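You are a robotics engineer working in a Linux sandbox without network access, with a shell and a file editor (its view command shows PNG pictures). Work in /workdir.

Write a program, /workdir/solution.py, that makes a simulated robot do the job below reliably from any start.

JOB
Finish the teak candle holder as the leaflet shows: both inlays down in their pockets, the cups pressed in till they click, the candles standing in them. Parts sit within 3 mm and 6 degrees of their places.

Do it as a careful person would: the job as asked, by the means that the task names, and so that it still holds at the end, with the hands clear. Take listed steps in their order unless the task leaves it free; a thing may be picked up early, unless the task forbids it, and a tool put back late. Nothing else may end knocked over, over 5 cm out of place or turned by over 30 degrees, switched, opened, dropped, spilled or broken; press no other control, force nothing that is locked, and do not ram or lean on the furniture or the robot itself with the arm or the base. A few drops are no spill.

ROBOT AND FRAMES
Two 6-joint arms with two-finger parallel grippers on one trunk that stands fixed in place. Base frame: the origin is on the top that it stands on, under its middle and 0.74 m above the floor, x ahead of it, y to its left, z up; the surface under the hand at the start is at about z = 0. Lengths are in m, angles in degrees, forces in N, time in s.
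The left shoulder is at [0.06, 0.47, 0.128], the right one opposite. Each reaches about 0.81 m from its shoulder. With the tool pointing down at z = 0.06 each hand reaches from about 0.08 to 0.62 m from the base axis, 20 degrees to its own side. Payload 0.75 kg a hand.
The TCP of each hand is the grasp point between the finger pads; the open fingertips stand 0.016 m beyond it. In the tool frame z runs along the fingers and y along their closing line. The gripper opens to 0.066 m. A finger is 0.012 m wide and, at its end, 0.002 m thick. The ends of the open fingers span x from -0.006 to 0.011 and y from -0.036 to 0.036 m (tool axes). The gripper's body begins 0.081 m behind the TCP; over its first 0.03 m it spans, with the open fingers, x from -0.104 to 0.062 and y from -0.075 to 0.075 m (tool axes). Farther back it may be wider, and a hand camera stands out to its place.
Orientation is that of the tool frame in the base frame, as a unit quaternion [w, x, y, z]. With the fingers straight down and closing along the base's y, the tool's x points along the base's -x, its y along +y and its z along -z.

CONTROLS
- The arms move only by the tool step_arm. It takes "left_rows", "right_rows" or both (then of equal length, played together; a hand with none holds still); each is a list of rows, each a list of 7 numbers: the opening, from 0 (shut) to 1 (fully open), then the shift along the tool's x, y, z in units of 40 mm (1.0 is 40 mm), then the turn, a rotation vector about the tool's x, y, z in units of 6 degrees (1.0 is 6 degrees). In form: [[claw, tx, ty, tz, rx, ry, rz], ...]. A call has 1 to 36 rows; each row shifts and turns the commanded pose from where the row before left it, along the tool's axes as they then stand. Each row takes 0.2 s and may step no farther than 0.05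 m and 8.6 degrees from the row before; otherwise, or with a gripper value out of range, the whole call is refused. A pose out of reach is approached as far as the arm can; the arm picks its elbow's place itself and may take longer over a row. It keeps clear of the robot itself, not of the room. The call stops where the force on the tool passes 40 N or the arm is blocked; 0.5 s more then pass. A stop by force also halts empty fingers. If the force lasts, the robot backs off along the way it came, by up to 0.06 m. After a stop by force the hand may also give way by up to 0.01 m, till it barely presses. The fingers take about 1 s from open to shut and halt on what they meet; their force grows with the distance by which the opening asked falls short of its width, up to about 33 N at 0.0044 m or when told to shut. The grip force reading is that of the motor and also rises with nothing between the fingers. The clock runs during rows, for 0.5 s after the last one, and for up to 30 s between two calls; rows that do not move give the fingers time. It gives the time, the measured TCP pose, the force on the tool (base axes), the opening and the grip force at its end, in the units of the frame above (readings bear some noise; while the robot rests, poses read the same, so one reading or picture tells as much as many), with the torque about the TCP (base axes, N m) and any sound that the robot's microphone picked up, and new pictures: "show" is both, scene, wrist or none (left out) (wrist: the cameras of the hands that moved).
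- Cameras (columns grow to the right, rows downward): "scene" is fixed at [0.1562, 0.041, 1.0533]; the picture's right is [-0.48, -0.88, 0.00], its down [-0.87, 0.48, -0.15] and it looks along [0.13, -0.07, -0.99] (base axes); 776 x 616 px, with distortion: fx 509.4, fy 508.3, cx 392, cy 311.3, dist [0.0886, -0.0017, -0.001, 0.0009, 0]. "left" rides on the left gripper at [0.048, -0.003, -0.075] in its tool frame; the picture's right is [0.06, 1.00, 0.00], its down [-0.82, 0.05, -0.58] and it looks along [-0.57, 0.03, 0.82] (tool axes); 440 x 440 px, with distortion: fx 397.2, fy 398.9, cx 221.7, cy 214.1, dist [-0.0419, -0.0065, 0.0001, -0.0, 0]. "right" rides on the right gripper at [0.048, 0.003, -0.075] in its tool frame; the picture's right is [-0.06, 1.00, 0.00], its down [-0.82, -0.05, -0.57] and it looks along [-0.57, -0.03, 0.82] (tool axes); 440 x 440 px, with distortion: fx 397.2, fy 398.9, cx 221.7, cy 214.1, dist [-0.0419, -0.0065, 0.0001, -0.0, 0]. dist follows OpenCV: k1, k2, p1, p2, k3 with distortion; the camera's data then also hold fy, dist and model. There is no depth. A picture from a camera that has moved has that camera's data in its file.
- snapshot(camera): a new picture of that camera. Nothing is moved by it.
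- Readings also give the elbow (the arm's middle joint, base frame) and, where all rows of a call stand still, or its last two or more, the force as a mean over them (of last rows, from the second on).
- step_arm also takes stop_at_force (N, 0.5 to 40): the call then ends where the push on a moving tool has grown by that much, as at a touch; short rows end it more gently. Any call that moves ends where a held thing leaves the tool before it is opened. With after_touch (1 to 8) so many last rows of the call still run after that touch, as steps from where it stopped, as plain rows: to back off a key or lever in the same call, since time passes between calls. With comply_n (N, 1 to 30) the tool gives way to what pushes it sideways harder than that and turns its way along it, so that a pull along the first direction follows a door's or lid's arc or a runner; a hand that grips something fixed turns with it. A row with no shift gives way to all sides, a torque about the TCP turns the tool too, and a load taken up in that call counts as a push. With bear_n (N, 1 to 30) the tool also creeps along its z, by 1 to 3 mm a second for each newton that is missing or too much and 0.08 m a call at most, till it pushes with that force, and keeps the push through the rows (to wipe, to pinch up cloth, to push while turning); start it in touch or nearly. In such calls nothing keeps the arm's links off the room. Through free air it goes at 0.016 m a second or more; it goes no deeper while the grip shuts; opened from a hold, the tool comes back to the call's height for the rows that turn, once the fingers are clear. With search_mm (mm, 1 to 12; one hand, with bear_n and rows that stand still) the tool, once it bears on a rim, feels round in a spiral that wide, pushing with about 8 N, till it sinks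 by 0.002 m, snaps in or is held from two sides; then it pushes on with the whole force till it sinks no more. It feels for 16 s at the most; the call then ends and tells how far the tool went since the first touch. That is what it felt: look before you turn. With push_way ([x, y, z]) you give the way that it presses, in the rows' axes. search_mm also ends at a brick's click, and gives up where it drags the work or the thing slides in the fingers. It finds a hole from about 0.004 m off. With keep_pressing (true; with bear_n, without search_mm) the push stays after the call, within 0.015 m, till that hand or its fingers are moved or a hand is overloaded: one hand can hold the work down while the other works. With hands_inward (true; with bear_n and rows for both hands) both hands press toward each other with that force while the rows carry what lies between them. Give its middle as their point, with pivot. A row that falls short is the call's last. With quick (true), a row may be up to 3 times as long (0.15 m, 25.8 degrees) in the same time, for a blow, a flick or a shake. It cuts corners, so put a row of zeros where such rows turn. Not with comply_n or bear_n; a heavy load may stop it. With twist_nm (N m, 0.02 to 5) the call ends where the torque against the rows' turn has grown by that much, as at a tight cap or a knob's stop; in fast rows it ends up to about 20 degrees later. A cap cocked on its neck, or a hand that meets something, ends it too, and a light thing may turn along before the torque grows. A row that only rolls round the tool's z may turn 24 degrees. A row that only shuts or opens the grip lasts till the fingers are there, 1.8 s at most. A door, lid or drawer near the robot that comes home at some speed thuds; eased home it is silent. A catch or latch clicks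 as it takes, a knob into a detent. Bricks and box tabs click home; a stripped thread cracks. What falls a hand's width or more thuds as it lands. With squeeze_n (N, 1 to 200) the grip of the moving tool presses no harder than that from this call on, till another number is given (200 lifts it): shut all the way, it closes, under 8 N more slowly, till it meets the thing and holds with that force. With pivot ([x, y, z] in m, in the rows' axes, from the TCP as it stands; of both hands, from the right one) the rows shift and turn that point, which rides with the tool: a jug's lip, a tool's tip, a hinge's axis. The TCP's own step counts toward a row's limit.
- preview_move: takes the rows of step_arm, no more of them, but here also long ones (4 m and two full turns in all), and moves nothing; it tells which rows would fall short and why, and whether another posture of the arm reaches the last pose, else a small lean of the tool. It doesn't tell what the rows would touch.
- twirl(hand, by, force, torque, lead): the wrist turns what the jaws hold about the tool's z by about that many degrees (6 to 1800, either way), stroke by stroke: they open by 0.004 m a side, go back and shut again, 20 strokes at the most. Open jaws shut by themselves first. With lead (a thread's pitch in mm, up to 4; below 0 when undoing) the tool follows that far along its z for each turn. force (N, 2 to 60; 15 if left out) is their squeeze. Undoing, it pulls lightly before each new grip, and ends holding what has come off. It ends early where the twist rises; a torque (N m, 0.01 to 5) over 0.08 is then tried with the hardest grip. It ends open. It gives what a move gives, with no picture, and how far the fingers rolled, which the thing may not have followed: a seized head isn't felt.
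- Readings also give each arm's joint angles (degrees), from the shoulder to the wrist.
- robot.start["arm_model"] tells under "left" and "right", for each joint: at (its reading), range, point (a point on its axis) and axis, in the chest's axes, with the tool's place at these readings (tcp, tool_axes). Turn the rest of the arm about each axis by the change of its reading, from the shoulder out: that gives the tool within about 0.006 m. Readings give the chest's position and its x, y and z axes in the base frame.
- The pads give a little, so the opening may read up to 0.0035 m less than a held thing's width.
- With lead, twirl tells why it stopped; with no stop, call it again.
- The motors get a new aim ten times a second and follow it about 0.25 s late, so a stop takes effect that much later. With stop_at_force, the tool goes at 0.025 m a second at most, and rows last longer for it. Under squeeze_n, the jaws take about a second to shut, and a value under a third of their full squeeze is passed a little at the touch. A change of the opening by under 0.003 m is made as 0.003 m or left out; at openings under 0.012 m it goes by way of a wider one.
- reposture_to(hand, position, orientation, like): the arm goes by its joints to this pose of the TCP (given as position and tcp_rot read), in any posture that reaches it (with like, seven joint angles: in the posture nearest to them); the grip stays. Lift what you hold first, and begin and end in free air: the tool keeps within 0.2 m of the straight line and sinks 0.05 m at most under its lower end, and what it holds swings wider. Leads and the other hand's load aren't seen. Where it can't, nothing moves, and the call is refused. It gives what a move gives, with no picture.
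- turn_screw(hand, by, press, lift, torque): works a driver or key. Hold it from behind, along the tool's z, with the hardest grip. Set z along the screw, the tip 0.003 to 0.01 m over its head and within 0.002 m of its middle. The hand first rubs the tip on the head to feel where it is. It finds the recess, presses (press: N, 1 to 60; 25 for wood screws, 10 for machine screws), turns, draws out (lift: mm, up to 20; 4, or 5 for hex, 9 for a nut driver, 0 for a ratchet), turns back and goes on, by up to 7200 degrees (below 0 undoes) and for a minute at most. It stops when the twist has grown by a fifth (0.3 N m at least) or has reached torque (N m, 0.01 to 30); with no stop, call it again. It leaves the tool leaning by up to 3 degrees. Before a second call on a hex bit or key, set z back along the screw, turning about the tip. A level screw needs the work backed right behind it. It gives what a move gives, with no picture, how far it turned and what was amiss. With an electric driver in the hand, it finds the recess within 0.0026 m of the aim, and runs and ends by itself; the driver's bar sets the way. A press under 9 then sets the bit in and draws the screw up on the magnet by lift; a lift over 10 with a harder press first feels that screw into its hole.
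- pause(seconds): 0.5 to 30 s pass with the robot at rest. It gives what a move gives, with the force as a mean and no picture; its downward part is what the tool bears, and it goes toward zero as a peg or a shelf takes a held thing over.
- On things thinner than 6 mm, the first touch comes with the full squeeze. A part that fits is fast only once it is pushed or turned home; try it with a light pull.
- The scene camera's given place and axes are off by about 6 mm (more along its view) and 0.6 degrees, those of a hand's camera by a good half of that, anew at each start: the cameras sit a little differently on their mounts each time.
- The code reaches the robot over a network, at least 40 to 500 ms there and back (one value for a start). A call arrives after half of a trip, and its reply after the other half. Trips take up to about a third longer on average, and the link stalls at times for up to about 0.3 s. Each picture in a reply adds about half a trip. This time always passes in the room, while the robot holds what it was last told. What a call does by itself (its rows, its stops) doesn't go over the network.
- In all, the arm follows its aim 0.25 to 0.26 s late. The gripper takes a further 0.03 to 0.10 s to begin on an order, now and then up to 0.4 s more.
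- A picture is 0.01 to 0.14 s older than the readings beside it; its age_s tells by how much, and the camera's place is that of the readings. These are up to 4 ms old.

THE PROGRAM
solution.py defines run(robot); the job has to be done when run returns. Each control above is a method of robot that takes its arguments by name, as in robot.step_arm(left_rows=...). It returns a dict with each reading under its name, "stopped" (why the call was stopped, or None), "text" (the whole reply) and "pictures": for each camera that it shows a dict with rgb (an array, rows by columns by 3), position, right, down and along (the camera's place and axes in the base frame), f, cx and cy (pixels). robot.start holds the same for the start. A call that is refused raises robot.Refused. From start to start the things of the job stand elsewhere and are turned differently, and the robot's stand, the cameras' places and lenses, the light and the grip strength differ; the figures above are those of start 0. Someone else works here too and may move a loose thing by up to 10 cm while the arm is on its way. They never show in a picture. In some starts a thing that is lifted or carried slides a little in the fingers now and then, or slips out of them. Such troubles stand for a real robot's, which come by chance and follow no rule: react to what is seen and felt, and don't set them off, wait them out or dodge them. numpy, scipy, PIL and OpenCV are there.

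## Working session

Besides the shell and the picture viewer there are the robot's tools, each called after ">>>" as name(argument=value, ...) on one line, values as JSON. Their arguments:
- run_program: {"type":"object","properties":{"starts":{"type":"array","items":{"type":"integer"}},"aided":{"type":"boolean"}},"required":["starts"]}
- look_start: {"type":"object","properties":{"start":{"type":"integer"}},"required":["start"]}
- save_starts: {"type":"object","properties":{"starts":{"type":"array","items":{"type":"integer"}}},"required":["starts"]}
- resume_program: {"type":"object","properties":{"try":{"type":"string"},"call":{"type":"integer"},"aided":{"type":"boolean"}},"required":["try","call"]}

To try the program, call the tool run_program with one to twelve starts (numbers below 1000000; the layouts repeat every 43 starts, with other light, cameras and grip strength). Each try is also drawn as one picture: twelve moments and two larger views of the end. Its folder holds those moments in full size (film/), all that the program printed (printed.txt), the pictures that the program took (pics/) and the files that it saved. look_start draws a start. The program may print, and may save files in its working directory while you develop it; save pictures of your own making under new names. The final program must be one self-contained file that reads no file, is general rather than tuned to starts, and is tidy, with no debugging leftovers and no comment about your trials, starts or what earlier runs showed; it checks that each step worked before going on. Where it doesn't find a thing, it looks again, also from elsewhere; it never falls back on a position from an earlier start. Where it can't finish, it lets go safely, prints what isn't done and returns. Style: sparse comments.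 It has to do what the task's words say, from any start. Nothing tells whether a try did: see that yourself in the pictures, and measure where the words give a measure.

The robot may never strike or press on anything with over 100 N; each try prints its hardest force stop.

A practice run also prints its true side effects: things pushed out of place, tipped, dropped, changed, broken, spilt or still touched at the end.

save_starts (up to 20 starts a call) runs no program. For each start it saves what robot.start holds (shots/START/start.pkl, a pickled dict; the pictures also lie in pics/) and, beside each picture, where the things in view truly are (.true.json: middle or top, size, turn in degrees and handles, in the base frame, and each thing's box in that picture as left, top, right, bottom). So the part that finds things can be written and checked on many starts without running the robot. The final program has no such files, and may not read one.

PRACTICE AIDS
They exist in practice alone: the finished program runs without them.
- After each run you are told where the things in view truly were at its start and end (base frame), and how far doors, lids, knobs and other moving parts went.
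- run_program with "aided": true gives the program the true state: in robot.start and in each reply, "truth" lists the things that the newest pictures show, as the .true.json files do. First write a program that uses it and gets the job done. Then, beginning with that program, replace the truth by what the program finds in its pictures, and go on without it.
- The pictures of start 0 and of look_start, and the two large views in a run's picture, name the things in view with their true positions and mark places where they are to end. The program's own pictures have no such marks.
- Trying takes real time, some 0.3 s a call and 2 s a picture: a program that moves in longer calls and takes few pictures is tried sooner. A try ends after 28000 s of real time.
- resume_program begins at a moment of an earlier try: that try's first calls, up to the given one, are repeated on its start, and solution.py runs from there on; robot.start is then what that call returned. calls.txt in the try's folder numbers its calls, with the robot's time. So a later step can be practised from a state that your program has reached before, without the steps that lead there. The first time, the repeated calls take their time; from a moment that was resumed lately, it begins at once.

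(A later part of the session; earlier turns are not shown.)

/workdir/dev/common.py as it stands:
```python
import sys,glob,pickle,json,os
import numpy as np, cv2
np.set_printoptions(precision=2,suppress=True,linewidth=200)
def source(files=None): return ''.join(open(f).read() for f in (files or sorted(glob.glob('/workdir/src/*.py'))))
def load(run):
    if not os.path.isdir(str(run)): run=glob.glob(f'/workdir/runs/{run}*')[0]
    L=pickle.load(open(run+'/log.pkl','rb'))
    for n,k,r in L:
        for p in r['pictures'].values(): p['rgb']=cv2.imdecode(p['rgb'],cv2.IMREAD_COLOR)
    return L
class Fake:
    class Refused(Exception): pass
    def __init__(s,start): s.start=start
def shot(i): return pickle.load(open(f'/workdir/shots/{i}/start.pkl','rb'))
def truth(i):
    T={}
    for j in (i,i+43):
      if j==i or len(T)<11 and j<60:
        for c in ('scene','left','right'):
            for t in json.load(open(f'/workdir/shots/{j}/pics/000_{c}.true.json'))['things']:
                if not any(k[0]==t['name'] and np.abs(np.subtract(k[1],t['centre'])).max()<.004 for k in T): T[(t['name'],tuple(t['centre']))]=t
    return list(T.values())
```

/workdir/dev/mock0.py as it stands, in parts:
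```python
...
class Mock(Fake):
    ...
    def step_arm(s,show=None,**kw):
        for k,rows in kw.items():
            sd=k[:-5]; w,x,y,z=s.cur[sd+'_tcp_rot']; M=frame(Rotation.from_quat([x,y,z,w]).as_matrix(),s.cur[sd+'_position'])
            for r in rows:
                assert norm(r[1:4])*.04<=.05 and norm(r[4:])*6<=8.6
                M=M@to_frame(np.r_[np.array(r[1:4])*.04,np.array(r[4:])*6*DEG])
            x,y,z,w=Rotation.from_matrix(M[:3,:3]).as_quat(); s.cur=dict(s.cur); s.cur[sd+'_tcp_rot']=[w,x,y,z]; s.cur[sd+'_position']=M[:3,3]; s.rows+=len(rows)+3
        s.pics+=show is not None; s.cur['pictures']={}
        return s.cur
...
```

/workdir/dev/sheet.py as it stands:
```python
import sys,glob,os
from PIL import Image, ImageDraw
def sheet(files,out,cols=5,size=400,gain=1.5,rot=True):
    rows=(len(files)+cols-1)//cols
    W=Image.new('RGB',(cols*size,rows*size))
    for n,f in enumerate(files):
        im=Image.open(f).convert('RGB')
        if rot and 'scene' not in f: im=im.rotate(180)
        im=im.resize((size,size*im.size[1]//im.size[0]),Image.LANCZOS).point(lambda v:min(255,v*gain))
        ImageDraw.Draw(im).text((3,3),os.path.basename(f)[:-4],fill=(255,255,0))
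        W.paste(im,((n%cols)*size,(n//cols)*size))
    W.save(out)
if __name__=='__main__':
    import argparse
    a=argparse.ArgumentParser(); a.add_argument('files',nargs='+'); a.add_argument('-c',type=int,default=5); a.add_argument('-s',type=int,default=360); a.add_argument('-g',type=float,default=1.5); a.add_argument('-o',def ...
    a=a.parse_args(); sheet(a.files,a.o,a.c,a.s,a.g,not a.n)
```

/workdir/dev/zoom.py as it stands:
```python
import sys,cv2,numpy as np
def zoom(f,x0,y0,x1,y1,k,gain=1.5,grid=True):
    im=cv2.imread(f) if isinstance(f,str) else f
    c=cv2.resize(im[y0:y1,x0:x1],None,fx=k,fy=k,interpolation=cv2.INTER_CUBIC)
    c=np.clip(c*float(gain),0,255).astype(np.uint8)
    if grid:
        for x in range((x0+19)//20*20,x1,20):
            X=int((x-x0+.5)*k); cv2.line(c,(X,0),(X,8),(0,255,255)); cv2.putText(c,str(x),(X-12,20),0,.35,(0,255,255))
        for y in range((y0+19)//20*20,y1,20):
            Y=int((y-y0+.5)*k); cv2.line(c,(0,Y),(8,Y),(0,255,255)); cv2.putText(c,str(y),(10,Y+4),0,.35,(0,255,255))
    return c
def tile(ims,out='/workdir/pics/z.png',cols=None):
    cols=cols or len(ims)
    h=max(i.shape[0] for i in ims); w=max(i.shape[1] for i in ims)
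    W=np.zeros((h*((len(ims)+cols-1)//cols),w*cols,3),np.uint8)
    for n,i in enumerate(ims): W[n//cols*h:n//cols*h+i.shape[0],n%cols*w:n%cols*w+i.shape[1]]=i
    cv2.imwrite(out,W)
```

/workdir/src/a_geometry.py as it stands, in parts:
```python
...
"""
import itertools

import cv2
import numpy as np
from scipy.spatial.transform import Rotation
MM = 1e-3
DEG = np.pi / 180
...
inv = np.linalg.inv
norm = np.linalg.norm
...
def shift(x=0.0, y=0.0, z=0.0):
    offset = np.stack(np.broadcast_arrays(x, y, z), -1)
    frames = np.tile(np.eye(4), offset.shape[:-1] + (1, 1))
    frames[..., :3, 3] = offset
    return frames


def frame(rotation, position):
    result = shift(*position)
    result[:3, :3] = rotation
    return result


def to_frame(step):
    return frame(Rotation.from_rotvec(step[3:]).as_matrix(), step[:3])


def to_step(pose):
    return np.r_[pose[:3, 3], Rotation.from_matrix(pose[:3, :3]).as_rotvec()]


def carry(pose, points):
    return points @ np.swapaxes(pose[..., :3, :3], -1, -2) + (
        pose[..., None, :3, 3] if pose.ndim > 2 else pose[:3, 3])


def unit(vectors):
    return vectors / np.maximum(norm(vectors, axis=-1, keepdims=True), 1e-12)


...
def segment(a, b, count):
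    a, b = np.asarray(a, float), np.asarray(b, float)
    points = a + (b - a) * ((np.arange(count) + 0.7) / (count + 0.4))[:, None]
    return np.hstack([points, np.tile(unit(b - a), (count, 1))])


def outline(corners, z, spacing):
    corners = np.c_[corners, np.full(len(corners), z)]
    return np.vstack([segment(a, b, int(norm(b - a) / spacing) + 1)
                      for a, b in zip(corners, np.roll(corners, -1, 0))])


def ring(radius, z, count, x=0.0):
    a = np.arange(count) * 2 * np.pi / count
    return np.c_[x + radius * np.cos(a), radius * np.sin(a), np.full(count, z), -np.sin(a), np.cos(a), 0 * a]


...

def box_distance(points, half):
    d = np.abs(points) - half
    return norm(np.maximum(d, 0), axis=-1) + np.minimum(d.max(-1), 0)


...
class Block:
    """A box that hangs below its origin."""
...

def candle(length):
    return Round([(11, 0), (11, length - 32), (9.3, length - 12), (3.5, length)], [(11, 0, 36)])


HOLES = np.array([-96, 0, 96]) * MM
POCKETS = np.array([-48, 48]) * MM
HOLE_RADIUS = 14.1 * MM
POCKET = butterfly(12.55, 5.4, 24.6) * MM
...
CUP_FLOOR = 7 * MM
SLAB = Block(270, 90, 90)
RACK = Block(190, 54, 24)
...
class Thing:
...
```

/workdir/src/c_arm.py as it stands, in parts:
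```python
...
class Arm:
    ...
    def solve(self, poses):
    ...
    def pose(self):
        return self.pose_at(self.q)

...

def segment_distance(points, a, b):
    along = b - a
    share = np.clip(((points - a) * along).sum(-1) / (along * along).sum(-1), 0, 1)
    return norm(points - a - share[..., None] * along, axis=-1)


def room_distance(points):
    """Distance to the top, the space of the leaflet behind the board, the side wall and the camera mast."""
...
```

View /workdir/pics/sheet.png

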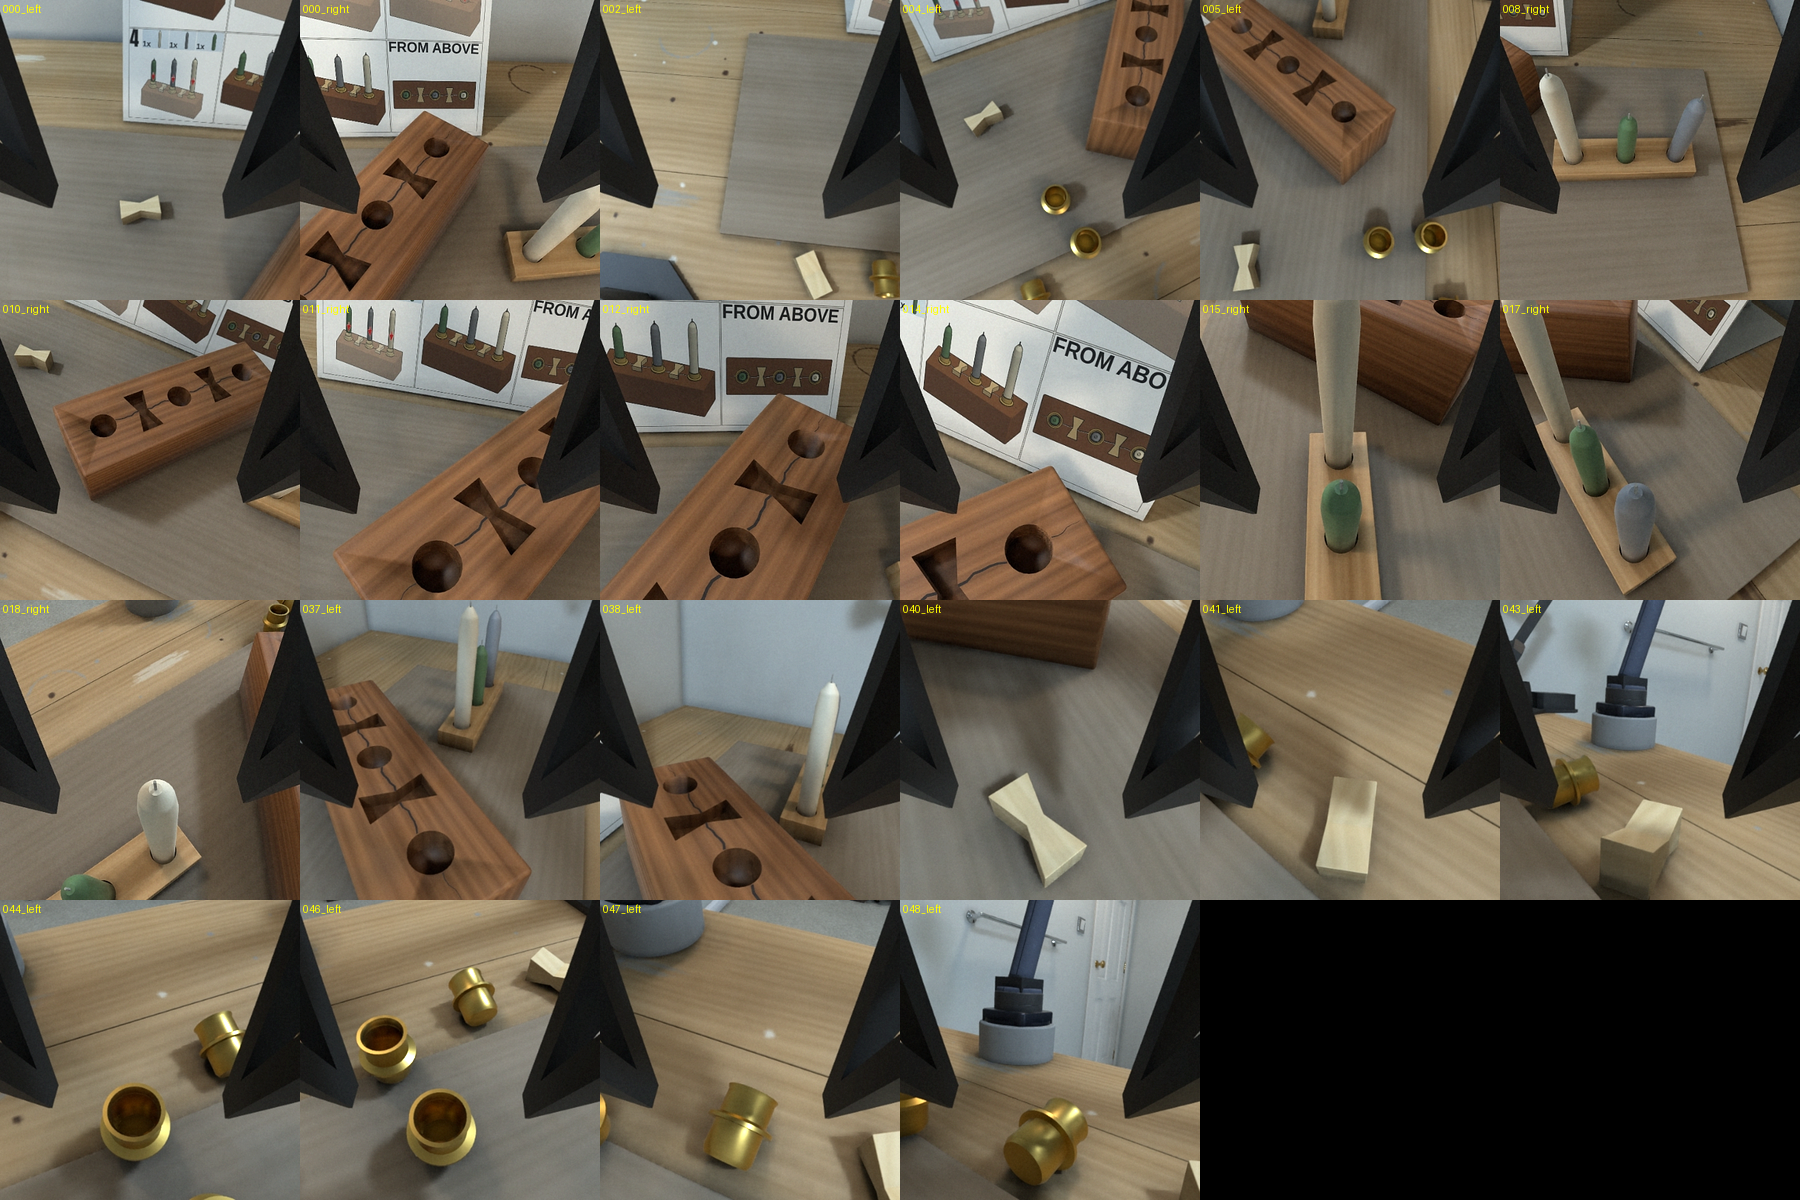

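```bash
cd /workdir && python3 -c "
import sys; sys.path.insert(0,'dev')
from common import *
for s in (3,12,20,28,31,42):
  L=load('007_start%d'%s if s!=3 else 'runs/007_start3')
  print(s)
  for t in L[0][2]['truth']:
    if t['tilt']>3 or 'slab' in t['name']: print('  run ',t)
  for t in truth(s):
    if t['tilt']>3 or 'slab' in t['name']: print('  shot',t['name'],t['centre'],t['yaw'],t['tilt'])
"; cat runs/007_start3/pics/002_left.json
```

```text
3
  run  {'name': 'teak slab', 'centre': [0.392, -0.084, 0.054], 'size': [0.27, 0.09, 0.09], 'yaw': -37.0, 'tilt': 0, 'foot_top_z': [0.009, 0.099]}
  run  {'name': 'butterfly inlay', 'centre': [0.166, 0.252, 0.012], 'size': [0.024, 0.048, 0.024], 'yaw': 118.0, 'tilt': 90, 'foot_top_z': [0.0, 0.024]}
  run  {'name': 'brass candle cup', 'centre': [0.169, 0.166, 0.017], 'size': [0.036, 0.034, 0.037], 'yaw': 124.0, 'tilt': 77, 'foot_top_z': [-0.009, 0.043]}
  shot teak slab [0.392, -0.084, 0.054] -37.0 0
  shot butterfly inlay [0.166, 0.252, 0.012] 118.0 90
  shot brass candle cup [0.169, 0.166, 0.017] 124.0 77
12
  run  {'name': 'teak slab', 'centre': [0.232, -0.127, 0.054], 'size': [0.27, 0.09, 0.09], 'yaw': -56.0, 'tilt': 0, 'foot_top_z': [0.009, 0.099]}
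  run  {'name': 'butterfly inlay', 'centre': [0.194, 0.226, 0.019], 'size': [0.024, 0.048, 0.024], 'yaw': 28.0, 'tilt': 22, 'foot_top_z': [-0.001, 0.038]}
  shot teak slab [0.232, -0.127, 0.054] -56.0 0
  shot butterfly inlay [0.194, 0.226, 0.019] 28.0 22
20
  run  {'name': 'teak slab', 'centre': [0.45, 0.023, 0.054], 'size': [0.27, 0.09, 0.09], 'yaw': 80.0, 'tilt': 0, 'foot_top_z': [0.009, 0.099]}
  run  {'name': 'butterfly inlay', 'centre': [0.193, 0.162, 0.019], 'size': [0.024, 0.048, 0.024], 'yaw': 93.0, 'tilt': 18, 'foot_top_z': [0.0, 0.038]}
  run  {'name': 'brass candle cup', 'centre': [0.382, 0.377, 0.017], 'size': [0.036, 0.034, 0.037], 'yaw': 14.0, 'tilt': 76, 'foot_top_z': [-0.011, 0.045]}
  shot teak slab [0.45, 0.023, 0.054] 80.0 0
  shot butterfly inlay [0.193, 0.162, 0.019] 93.0 18
  shot brass candle cup [0.382, 0.377, 0.017] 14.0 76
28
  run  {'name': 'teak slab', 'centre': [0.253, -0.143, 0.054], 'size': [0.27, 0.09, 0.09], 'yaw': 112.0, 'tilt': 0, 'foot_top_z': [0.009, 0.099]}
  run  {'name': 'butterfly inlay', 'centre': [0.185, 0.286, 0.017], 'size': [0.024, 0.048, 0.024], 'yaw': -121.0, 'tilt': 13, 'foot_top_z': [0.0, 0.035]}
  run  {'name': 'brass candle cup', 'centre': [0.334, 0.424, 0.017], 'size': [0.036, 0.034, 0.037], 'yaw': 146.0, 'tilt': 77, 'foot_top_z': [-0.009, 0.043]}
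  shot teak slab [0.253, -0.143, 0.054] 112.0 0
  shot butterfly inlay [0.185, 0.286, 0.017] -121.0 13
  shot brass candle cup [0.334, 0.424, 0.017] 146.0 77
31
  run  {'name': 'teak slab', 'centre': [0.334, -0.049, 0.054], 'size': [0.27, 0.09, 0.09], 'yaw': -93.0, 'tilt': 0, 'foot_top_z': [0.009, 0.099]}
  shot teak slab [0.334, -0.049, 0.054] -93.0 0
42
  run  {'name': 'teak slab', 'centre': [0.398, 0.049, 0.054], 'size': [0.27, 0.09, 0.09], 'yaw': 160.0, 'tilt': 0, 'foot_top_z': [0.009, 0.099]}
  run  {'name': 'butterfly inlay', 'centre': [0.31, 0.423, 0.012], 'size': [0.024, 0.048, 0.024], 'yaw': -69.0, 'tilt': 90, 'foot_top_z': [0.0, 0.024]}
  run  {'name': 'brass candle cup', 'centre': [0.174, 0.144, 0.017], 'size': [0.036, 0.034, 0.037], 'yaw': 89.0, 'tilt': 77, 'foot_top_z': [-0.004, 0.038]}
  shot teak slab [0.398, 0.049, 0.054] 160.0 0
  shot butterfly inlay [0.31, 0.423, 0.012] -69.0 90
  shot brass candle cup [0.174, 0.144, 0.017] 89.0 77
{"position": [0.1657, 0.329, 0.355], "right": [-0.0551, 0.9985, -0.0021], "down": [0.9166, 0.0515, 0.3965], "along": [0.396, 0.0199, -0.918], "f": 397.2, "cx": 221.7, "cy": 214.1, "fy": 398.9, "dist": [-0.0419, -0.0065, 0.0001, -0.0, 0], "model": "radial", "age_s": 0.09}
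```

```bash
cd /workdir && sed -i "s|run=glob.glob(f'/workdir/runs/{run}\*')\[0\]|run=sorted(glob.glob(f'/workdir/runs/{run}*'))[0]|" dev/common.py && F=""; for s in 12 20 28 31 42; do F="$F $(ls runs/007_start$s/pics/*left*.png runs/007_start$s/pics/*right*.png | sort | awk 'NR==4||NR==5||NR==6||NR==9||NR==12||NR==18||NR==20||NR==22')"; done; python3 dev/sheet.py $F -c 8 -s 240 -g 1.0
```

```text
(no output)
```

View /workdir/pics/sheet.png

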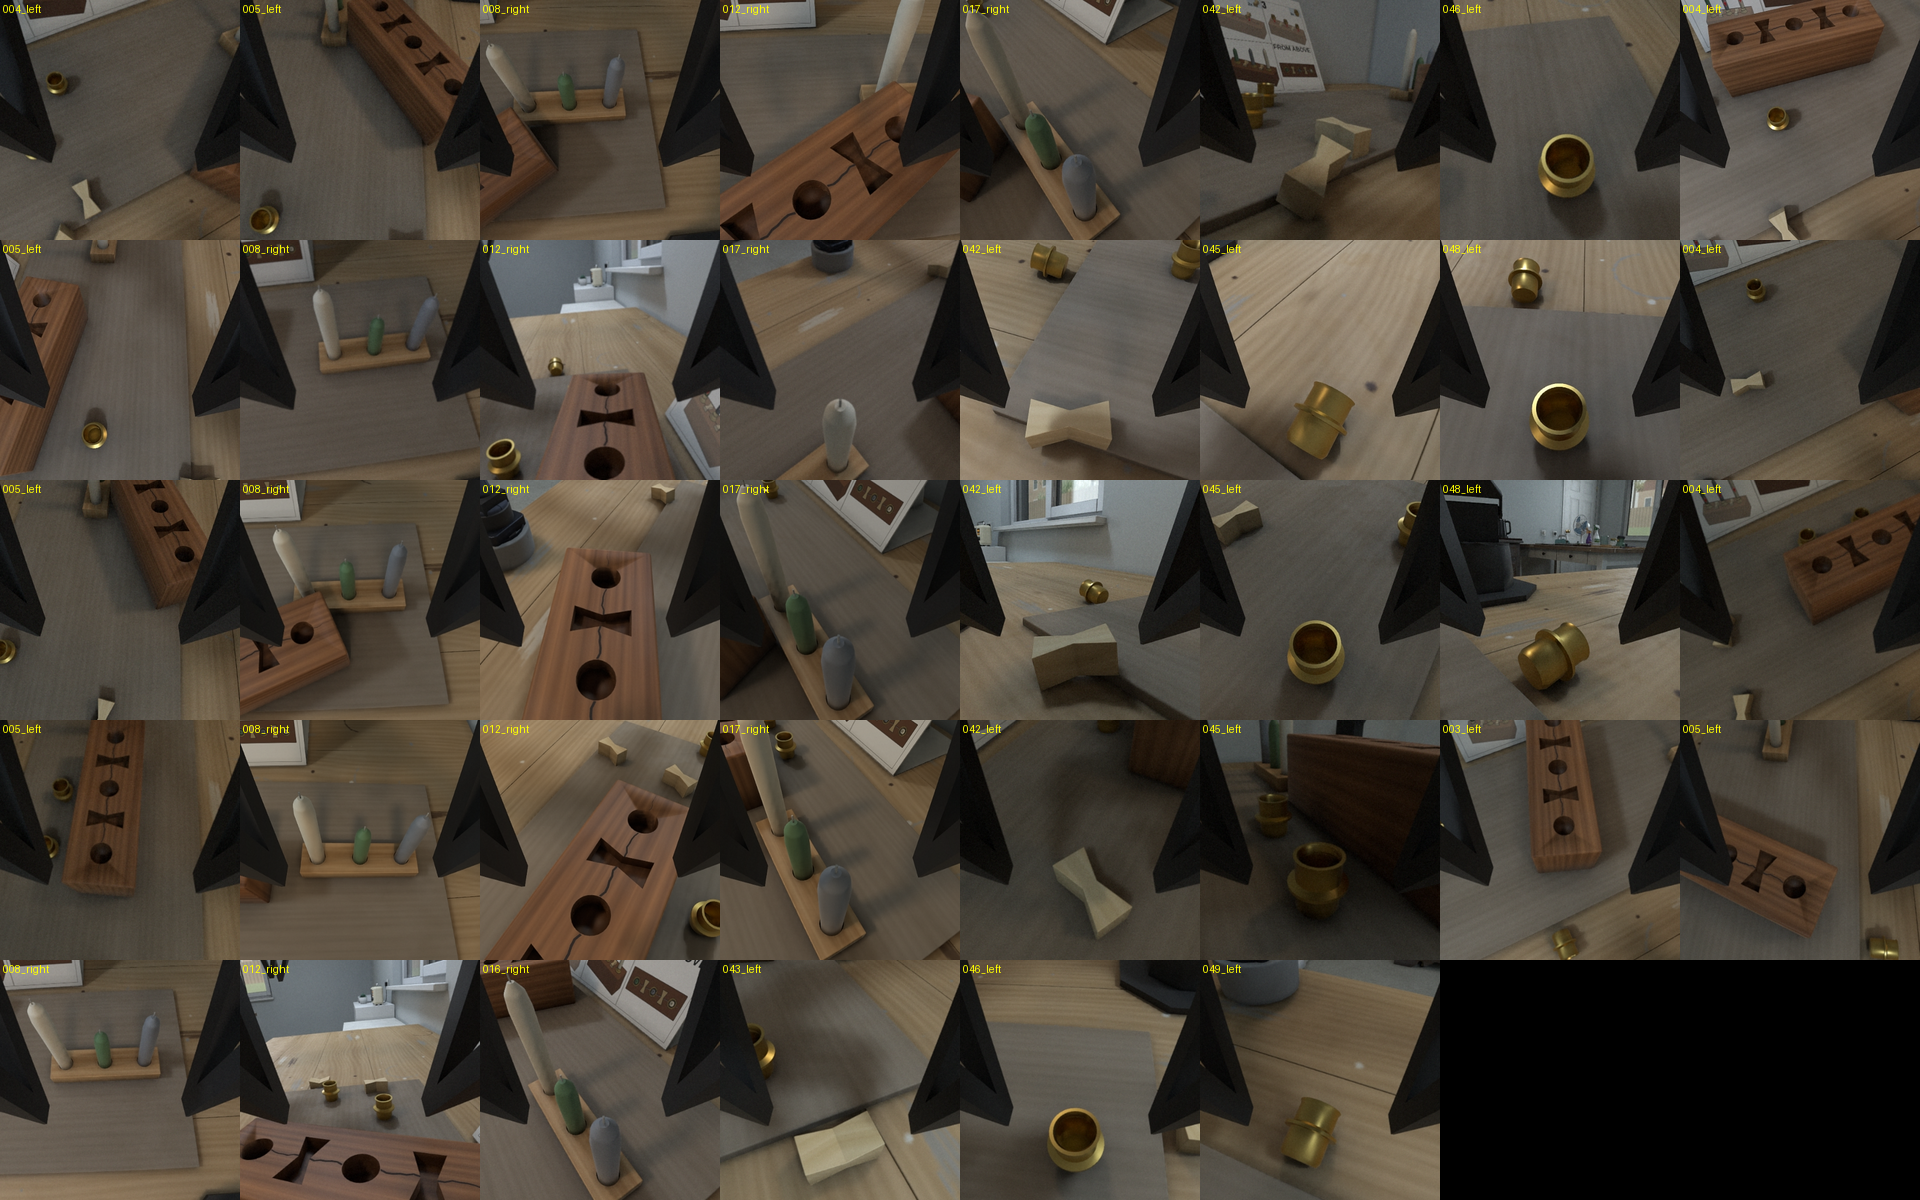

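```bash
cd /workdir
cat > src/b_vision.py <<'E'


# ---------------------------------------------------------------- pictures

# One finger's corners, y counted from its pad: two at the tip, four at the root.
FINGER = np.array([(7.9, 0, 14.1), (-1.8, 0, 13.8), (-26.6, 6.5, -62), (-26.6, 28, -62), (26.2, 28, -62),
                   (26.2, 6.5, -62), (7.9, 1, 14.1)]) * MM
OPPONENTS = np.array([[0.33, 0.34, 0.33], [1.2, -1.2, 0], [0.45, 0.45, -0.9]], np.float32)
DIRECTIONS = 12
MARGIN = 130


def sample(image, pixels):
    rows = pixels.reshape(len(pixels), -1, 2).astype(np.float32)
    values = cv2.remap(image, rows, None, cv2.INTER_LINEAR, borderMode=cv2.BORDER_REPLICATE)
    return values.reshape(pixels.shape[:-1] + image.shape[2:])


def camera_pose(picture):
    u, _, v = np.linalg.svd(np.array([picture['right'], picture['down'], picture['along']], float).T)
    return frame(u @ v, picture['position'])


def finger_corners(opening):
    corners = FINGER + [0, opening / 2, 0]
    return corners, corners * [1, -1, 1]


class View:
    def __init__(self, picture, pose):
        self.pose = pose
        self.focal = np.array([picture['f'], picture.get('fy', picture['f'])])
        self.centre = np.array([picture['cx'], picture['cy']])
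        self.dist = np.array(picture.get('dist', np.zeros(5)), float)
        self.rgb = picture['rgb'].astype(np.float32)
        self.size = np.array(self.rgb.shape[1::-1])
        self.image = cv2.GaussianBlur(self.rgb @ OPPONENTS.T, (0, 0), 0.9)
        self.light = cv2.GaussianBlur(self.image[..., 0], (0, 0), 5) + 14
        self.blind = np.zeros(self.light.shape, np.uint8)

    @property
    def eye(self):
        return self.pose[:3, 3]

    def project(self, points):
        points = carry(inv(self.pose), points)
        plane = points[..., :2] / np.maximum(points[..., 2:], MM)
        r2 = np.minimum((plane ** 2).sum(-1, keepdims=True), 1.2)
        return plane * (1 + r2 * (self.dist[0] + r2 * self.dist[1])) * self.focal + self.centre

    def ground(self, pixels, z):
        """Where the pixels' rays reach the height z."""
        plane = bent = (np.asarray(pixels, float) - self.centre) / self.focal
        for _ in range(4):
            r2 = (plane ** 2).sum(-1, keepdims=True)
            plane = bent / (1 + r2 * (self.dist[0] + r2 * self.dist[1]))
        rays = np.concatenate([plane, np.ones_like(plane[..., :1])], -1) @ self.pose[:3, :3].T
        return self.eye + rays * (z - self.eye[2]) / np.minimum(rays[..., 2:], -0.05)

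    def shows(self, pixels):
        inside = ((pixels > 2) & (pixels < self.size - 3)).all(-1)
        return inside & (sample(self.blind, np.clip(pixels, -9, 2000)) == 0)

    def silhouette(self, points):
        mask = np.zeros_like(self.blind)
        pixels = np.clip(self.project(points), -3000, 3000)
        return cv2.fillConvexPoly(mask, cv2.convexHull(np.round(pixels).astype(np.int32)), 1)

    def hide_fingers(self, tool, opening):
        left, right = (self.silhouette(carry(tool, corners)) for corners in finger_corners(opening))
        self.blind = cv2.dilate(left | right, np.ones((9, 9), np.uint8))

    @cached_property
    def edge_maps(self):
        """For each direction of the normal, how much of an edge lies at or next to each pixel."""
        gx, gy = (cv2.Sobel(self.image, cv2.CV_32F, *d, scale=1 / 8) / self.light[..., None] for d in ((1, 0), (0, 1)))
        xx, xy, yy = ((a * b).sum(-1) for a, b in ((gx, gx), (gx, gy), (gy, gy)))
        maps = []
        for a in np.arange(DIRECTIONS) * np.pi / DIRECTIONS:
            across = np.maximum(np.cos(a) ** 2 * xx + np.sin(2 * a) * xy + np.sin(a) ** 2 * yy, 0)
            strength = np.maximum(np.sqrt(across) - np.sqrt(np.maximum(xx + yy - across, 0)), 0)
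            strength = cv2.GaussianBlur(saturate(strength).astype(np.float32), (0, 0), 1.0)
            maps.append(np.pad(np.where(self.blind, 0, strength - 0.2), MARGIN).astype(np.float32))
        return np.array(maps)


def saturate(strength):
    return strength ** 2 / (strength ** 2 + 0.025 ** 2)


def hidden(points, eye, thing, own=False):
    """Which points the thing hides from the eye."""
    rays = unit(eye - points)
    if own:
        steps = np.array([0.6, 1.2, 2, 3, 4.5, 6.5, 9, 12, 15, 19, 24, 30, 38]) * MM + np.zeros((len(points), 1))
        slack = -0.2 * MM
    else:
        nearest = ((thing.centre - points) * rays).sum(1, keepdims=True)
        steps = np.clip(nearest + np.linspace(-1, 1, 25) * thing.shape.span, 0, norm(eye - points, axis=1)[:, None])
        slack = np.minimum(0.1 * steps - 0.3 * MM, 2 * MM)
    return (thing.distance(points[:, None] + rays[:, None] * steps[..., None]) < slack).any(1)


def visible_edges(view, thing, others):
    """The thing's edge rows that nothing hides, in its own frame."""
    edges = thing.shape.edges(carry(inv(thing.pose), view.eye))
    points = carry(thing.pose, edges[:, :3])
    seen = ~hidden(points, view.eye, thing, own=True)
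    for other in others:
        if segment_distance(other.centre, thing.centre, view.eye) < thing.shape.span + other.shape.span:
            seen &= ~hidden(points, view.eye, other)
    return edges[seen]


def trace(view, pose, edges):
    """Pixels and unit normals of edge rows."""
    pixels = view.project(carry(pose, edges[:, :3]))
    along = unit(view.project(carry(pose, edges[:, :3] + 1e-4 * edges[:, 3:6])) - pixels)
    return pixels, along[:, ::-1] * [1, -1]


def slide(view, thing, others, reach, level=True):
    """Shifts the thing in the picture, by up to reach pixels, to where its edges match best."""
    edges = visible_edges(view, thing, others)
    pixels, normals = trace(view, thing.pose, edges)
    reach = int(min(reach, MARGIN // 2 - 1))
    near = ((pixels > -reach) & (pixels < view.size + reach)).all(1)
    if near.sum() < 8:
        return -1.0, thing.pose
    bins = np.round(np.arctan2(normals[:, 1], normals[:, 0]) / np.pi * DIRECTIONS).astype(int) % DIRECTIONS
    total = np.zeros((2 * reach + 1, 2 * reach + 1), np.float32)
    for (u, v), k in zip(np.round(pixels[near]).astype(int) + MARGIN, bins[near]):
        total += view.edge_maps[k, v - reach:v + reach + 1, u - reach:u + reach + 1]
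    v, u = np.unravel_index(total.argmax(), total.shape)
    middle = carry(thing.pose, edges[near, :3].mean(0))
    goal = view.ground(view.project(middle) + [u - reach, v - reach], middle[2])
    if not level:
        goal = view.eye + unit(goal - view.eye) * norm(middle - view.eye)
    return total.max() / (near.sum() + 20), shift(*goal - middle) @ thing.pose


Fit = namedtuple('Fit', 'pose score count covariance')


def fit(view, thing, others, spread, anchor=None, start=None, reaches=(6, 4, 3, 2, 2)):
    """Refines the thing's pose on the picture's edges.

    The pose it has is the prior, with the spread (six figures) about the anchor frame. The score is
    the share of its visible edges that the picture bears out.
    """
    anchor = shift(*thing.centre) if anchor is None else anchor
    local = inv(anchor) @ thing.pose
    step = np.zeros(6) if start is None else to_step(inv(anchor) @ start @ inv(local))
    prior = np.diag(np.asarray(spread, float) ** -2)
    for reach in reaches:
        moved = anchor @ to_frame(step)
        edges = visible_edges(view, Thing(thing.name, thing.shape, moved @ local), others)
        if len(edges) >= 8:
            edges = edges[view.shows(view.project(carry(moved @ local, edges[:, :3])))]
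        if len(edges) < 8:
            return Fit(thing.pose, 0.0, 0, inv(prior))
        pixels, normals = trace(view, moved @ local, edges)
        offsets, strength = nearest_edges(view, pixels, normals, reach)
        points = carry(moved @ local, edges[:, :3])
        pull = np.stack([((view.project(points + 1e-5 * axis) - pixels) * normals).sum(1) / 1e-5
                         for axis in anchor[:3, :3].T], 1)
        slopes = np.hstack([pull, np.cross((points - moved[:3, 3]) @ anchor[:3, :3], pull)])
        trust = strength * (edges[:, 6] if edges.shape[1] > 6 else 1)
        change = np.zeros(6)
        for _ in range(4):
            weights = trust / (1 + ((offsets - slopes @ change) / (0.3 * reach)) ** 2) ** 2
            information = slopes.T * weights @ slopes + prior
            change = np.linalg.solve(information, slopes.T @ (weights * offsets) - prior @ step)
        step = np.r_[step[:3] + change[:3],
                     (Rotation.from_rotvec(change[3:]) * Rotation.from_rotvec(step[3:])).as_rotvec()]
    support = strength * np.exp(-((offsets - slopes @ change) / 1.3) ** 2)
    return Fit(anchor @ to_frame(step) @ local, support.mean(), len(edges), inv(information))


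def nearest_edges(view, pixels, normals, reach):
    """Along each normal, the offset and the strength of the likeliest edge."""
    s = np.arange(-reach - 1, reach + 1.1, 0.5)
    line = pixels[:, None] + normals[:, None] * s[:, None]
    side = 1.3 * normals[:, None, ::-1] * [1, -1]
    profile = (sample(view.image, line - side) + sample(view.image, line) + sample(view.image, line + side)) / 3
    slope = norm(profile[:, 2:] - profile[:, :-2], axis=-1) / sample(view.light, pixels)[:, None]
    before, here, after = slope[:, :-2], slope[:, 1:-1], slope[:, 2:]
    peak = (here >= before) & (here > after) & view.shows(line[:, 2:-2])
    offsets = s[2:-2] + 0.25 * (before - after) / np.minimum(before - 2 * here + after, -1e-9)
    best = np.where(peak, saturate(here) * here ** 0.25 * np.exp(-(s[2:-2] / reach) ** 2), 0).argmax(1)
    rows = np.arange(len(pixels)), best
    return np.where(peak, offsets, 0)[rows], (saturate(here) * peak)[rows]


class Fingers:
    """The edges of both fingers that the hand's camera sees against the room."""
    middle, span = np.zeros(3), 0.08

    def __init__(self, opening):
        self.lines = np.vstack([segment(a, a + (b - a) * share, count) for c in finger_corners(opening)
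                                for a, b, share, count in ((c[0], c[1], 1, 10), (c[1], c[2], 0.7, 24),
                                                           (c[6], c[4], 0.4, 20))])

    def distance(self, points):
        return np.ones(points.shape[:-1])

    def edges(self, eye):
        return self.lines
E
python3 - <<'E'
import re
p='/workdir/src/a_geometry.py'; s=open(p).read()
s=s.replace("import itertools\n","import itertools\nfrom collections import namedtuple\nfrom functools import cached_property\n")
s=s.replace('''def box_distance(''','''def segment_distance(points, a, b):
    along = b - a
    share = np.clip(((points - a) * along).sum(-1) / (along * along).sum(-1), 0, 1)
    return norm(points - a - share[..., None] * along, axis=-1)


def box_distance(''')
s=s.replace('''def candle(length):''','''class Slab(Block):
    """Its edge rows carry a weight: the rounded outer edges count for less."""

    def __init__(self):
        super().__init__(270, 90, 90)
        sharp = np.vstack([ring(HOLE_RADIUS, 0, 44, x) for x in HOLES]
                          + [outline(POCKET + [x, 0], 0, 2.5 * MM) for x in POCKETS])
        outer = outline(np.array([(-1, -1), (1, -1), (1, 1), (-1, 1)]) * (self.half[:2] - 0.5 * MM), 0, 7 * MM)
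        self.lines = np.vstack([np.c_[sharp, np.ones(len(sharp))], np.c_[outer, np.full(len(outer), 0.08)]])

    def edges(self, eye):
        return self.lines


def candle(length):''')
s=s.replace("SLAB = Block(270, 90, 90)","SLAB = Slab()")
open(p,'w').write(s)
p='/workdir/src/c_arm.py'; s=open(p).read()
s=re.sub(r"def segment_distance.*?axis=-1\)\n\n\n","",s,count=1,flags=re.S)
open(p,'w').write(s)
E
cat > dev/viz.py <<'E'
import sys; sys.path.insert(0,'/workdir/dev')
from zoom import tile
def canvas(view,k=1):
    g=110/max(np.percentile(view.rgb.mean(-1),70),20)
    return cv2.resize(np.clip(view.rgb[...,::-1]*g,0,255).astype(np.uint8),None,fx=k,fy=k,interpolation=cv2.INTER_CUBIC)
def draw(im,view,thing,others=(),col=(0,255,0),k=1,r=0):
    e=visible_edges(view,thing,others)
    if not len(e): return im
    uv=view.project(carry(thing.pose,e[:,:3]))
    for u in uv[view.shows(uv)]:
        p=np.round((u+.5)*k-.5).astype(int)
        if r: cv2.circle(im,(int(p[0]),int(p[1])),r,col,-1)
        else: im[p[1],p[0]]=col
    return im
def crop(im,view,thing,k,half=None,out=300,text=''):
    c=(view.project(thing.centre)+.5)*k
    half=half or 1.15*thing.shape.span/norm(thing.centre-view.eye)*400*k
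    s=out/2/half
    o=cv2.warpAffine(im,np.array([[s,0,out/2-c[0]*s],[0,s,out/2-c[1]*s]]),(out,out),flags=cv2.INTER_LINEAR)[::-1,::-1].copy()
    cv2.putText(o,text,(2,12),0,.42,(0,255,255)); return o
def label(im,text):
    im=im[::-1,::-1].copy(); cv2.putText(im,text,(2,12),0,.45,(0,255,255)); return im
def read_pose(r,side):
    w,x,y,z=r[side+'_tcp_rot']; return frame(Rotation.from_quat([x,y,z,w]).as_matrix(),r[side+'_position'])
E
cat > dev/t_fing.py <<'E'
import sys; sys.path.insert(0,'dev')
from common import *
exec(source()); exec(open('dev/viz.py').read())
D=[];ims=[]
for i in range(60):
    s=shot(i)
    for side in('left','right'):
        p=s['pictures'][side]; M=inv(read_pose(s,side))@camera_pose(p); v=View(p,M)
        t=Thing('f',Fingers(s[side+'_opening']),np.eye(4))
        f=fit(v,t,[],[.004]*3+[.008]*3,anchor=M,reaches=(30,20,12,6,3,2))
        Mt=inv(f.pose)@M
        D.append(np.r_[side=='left',M[:3,3]*1e3,Mt[:3,3]*1e3,to_step(Mt@inv(M))[3:]/DEG,f.score])
        if i<4: t.pose=f.pose; ims.append(label(draw(canvas(v),v,t),'%.2f'%f.score))
D=np.array(D)
for k in(0,1): print(D[D[:,0]==k].mean(0),'\n',D[D[:,0]==k].std(0))
print(np.sort(D[:,-1])[:10]); print(D[:6])
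tile(ims,cols=4)
E
python3 dev/t_fing.py
```

```text
[  0.    47.96   2.84 -74.9   48.41   3.06 -76.89  -0.02  -0.4    0.22   0.83] 
 [0.   0.44 0.47 0.16 2.44 1.83 3.53 0.25 0.18 0.34 0.18]
[  1.    47.89  -2.83 -75.64  48.23  -2.82 -77.09   0.02  -0.45  -0.19   0.86] 
 [0.   0.92 0.93 0.43 2.37 1.75 4.24 0.25 0.2  0.44 0.14]
[0.2  0.26 0.33 0.38 0.38 0.42 0.47 0.47 0.48 0.5 ]
[[  1.    47.25  -2.02 -75.58  49.24  -3.04 -79.9   -0.03  -0.48  -0.17   0.94]
 [  0.    48.48   2.79 -74.76  48.74   4.52 -75.71  -0.14  -0.47   0.05   0.91]
 [  1.    46.85  -3.33 -75.49  45.17  -4.97 -74.79   0.13  -0.34  -0.16   0.93]
 [  0.    48.16   3.18 -74.6   48.83   2.1  -81.25  -0.11  -0.34   0.52   0.93]
 [  1.    49.25  -2.82 -75.78  48.6   -1.83 -81.82   0.05  -0.51  -0.39   0.94]
 [  0.    47.38   2.42 -75.18  46.97   6.29 -76.25   0.21  -0.48  -0.16   0.94]]
```

View /workdir/pics/z.png

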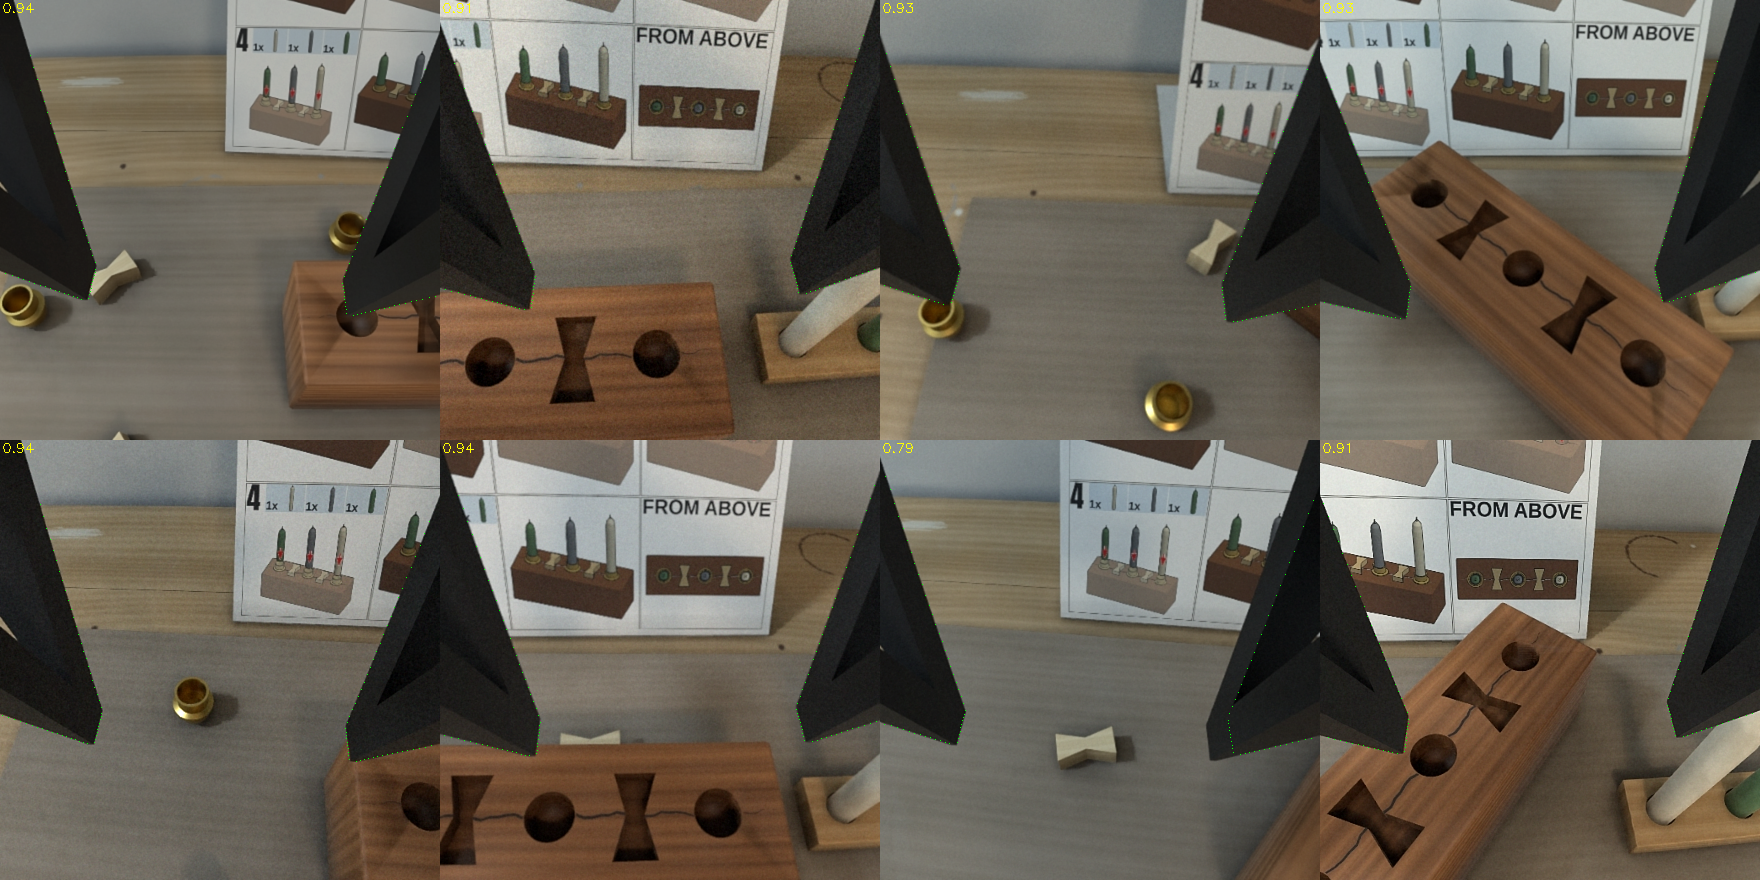

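```bash
cd /workdir && python3 - <<'E'
p='/workdir/src/b_vision.py'; s=open(p).read()
s=s.replace('''def nearest_edges(''','''def locate(view, thing, others, guesses, reach, spread, level=True, tries=3, anchor=None):
    """Tries the guessed poses all over reach pixels and returns the best fit."""
    slid = [slide(view, Thing(thing.name, thing.shape, guess), others, reach, level) for guess in guesses]
    slid.sort(key=lambda found: -found[0])
    fits = [fit(view, thing, others, spread, anchor, pose) for _, pose in slid[:tries]]
    return max(fits, key=lambda f: f.score * f.count / (f.count + 20))


def nearest_edges(''')
open(p,'w').write(s)
E
cat > dev/t_fing.py <<'E'
import sys; sys.path.insert(0,'dev')
from common import *
exec(source()); exec(open('dev/viz.py').read())
D=[];ims=[];S=[]
for i in range(60):
    s=shot(i)
    for side in('left','right'):
        p=s['pictures'][side]; M=inv(read_pose(s,side))@camera_pose(p); v=View(p,M)
        t=Thing('f',Fingers(s[side+'_opening']),np.eye(4))
        f=locate(v,t,[],[shift(*M[:3,2]*d) for d in np.arange(-10,10.1,1.25)*MM],45,[.003]*3+[.006]*3,False,anchor=M)
        Mt=inv(f.pose)@M
        D.append(np.r_[side=='left',M[:3,3]*1e3,Mt[:3,3]*1e3,to_step(Mt@inv(M))[3:]/DEG,f.score]); S.append(to_step(f.pose))
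D=np.array(D)
for k in(0,1): print(D[D[:,0]==k].mean(0),'\n',D[D[:,0]==k].std(0))
print(np.sort(D[:,-1])[:10]); m=np.mean(S,0); print(m*1e3); m[[1,3,5]]=0
print((carry(to_frame(m),FINGER)*1e3).round(1).tolist())
E
python3 dev/t_fing.py
```

```text
[  0.    47.96   2.84 -74.9   47.96   2.84 -74.9    0.    -0.    -0.     0.  ] 
 [0.   0.44 0.47 0.16 0.44 0.47 0.16 0.   0.   0.   0.  ]
[  1.    47.89  -2.83 -75.64  47.89  -2.83 -75.64  -0.    -0.     0.     0.  ] 
 [0.   0.92 0.93 0.43 0.92 0.93 0.43 0.   0.   0.   0.  ]
[0. 0. 0. 0. 0. 0. 0. 0. 0. 0.]
[0. 0. 0. 0. 0. 0.]
[[7.9, 0.0, 14.1], [-1.8, 0.0, 13.8], [-26.6, 6.5, -62.0], [-26.6, 28.0, -62.0], [26.2, 28.0, -62.0], [26.2, 6.5, -62.0], [7.9, 1.0, 14.1]]
```

```bash
cd /workdir && python3 - <<'E'
p='/workdir/src/b_vision.py'; s=open(p).read()
s=s.replace('''    def ground(self, pixels, z):
        """Where the pixels' rays reach the height z."""
        plane''','''    def rays(self, pixels):
        plane''')
s=s.replace('''        rays = np.concatenate([plane, np.ones_like(plane[..., :1])], -1) @ self.pose[:3, :3].T
        return''','''        return np.concatenate([plane, np.ones_like(plane[..., :1])], -1) @ self.pose[:3, :3].T

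    def ground(self, pixels, z):
        """Where the pixels' rays reach the height z."""
        rays = self.rays(pixels)
        return''')
s=s.replace('''    goal = view.ground(view.project(middle) + [u - reach, v - reach], middle[2])
    if not level:
        goal = view.eye + unit(goal - view.eye) * norm(middle - view.eye)
''','''    pixel = view.project(middle) + [u - reach, v - reach]
    if level:
        goal = view.ground(pixel, middle[2])
    else:
        goal = view.eye + view.rays(pixel) * ((middle - view.eye) @ view.pose[:3, 2])
''')
open(p,'w').write(s)
E
python3 dev/t_fing.py
```

```text
[  0.    47.96   2.84 -74.9   47.83   2.75 -76.06  -0.    -0.33   0.15   0.89] 
 [0.   0.44 0.47 0.16 3.03 2.28 3.39 0.15 0.11 0.16 0.03]
[  1.    47.89  -2.83 -75.64  48.21  -2.89 -77.12  -0.02  -0.36  -0.18   0.89] 
 [0.   0.92 0.93 0.43 2.81 2.14 3.58 0.16 0.12 0.17 0.04]
[0.78 0.8  0.81 0.81 0.83 0.83 0.83 0.83 0.83 0.84]
[0.36 0.05 1.61 0.19 6.08 0.27]
[[8.3, 0.0, 15.7], [-1.4, 0.0, 15.4], [-26.6, 6.5, -60.2], [-26.6, 28.0, -60.2], [26.2, 28.0, -60.5], [26.2, 6.5, -60.5], [8.3, 1.0, 15.7]]
```

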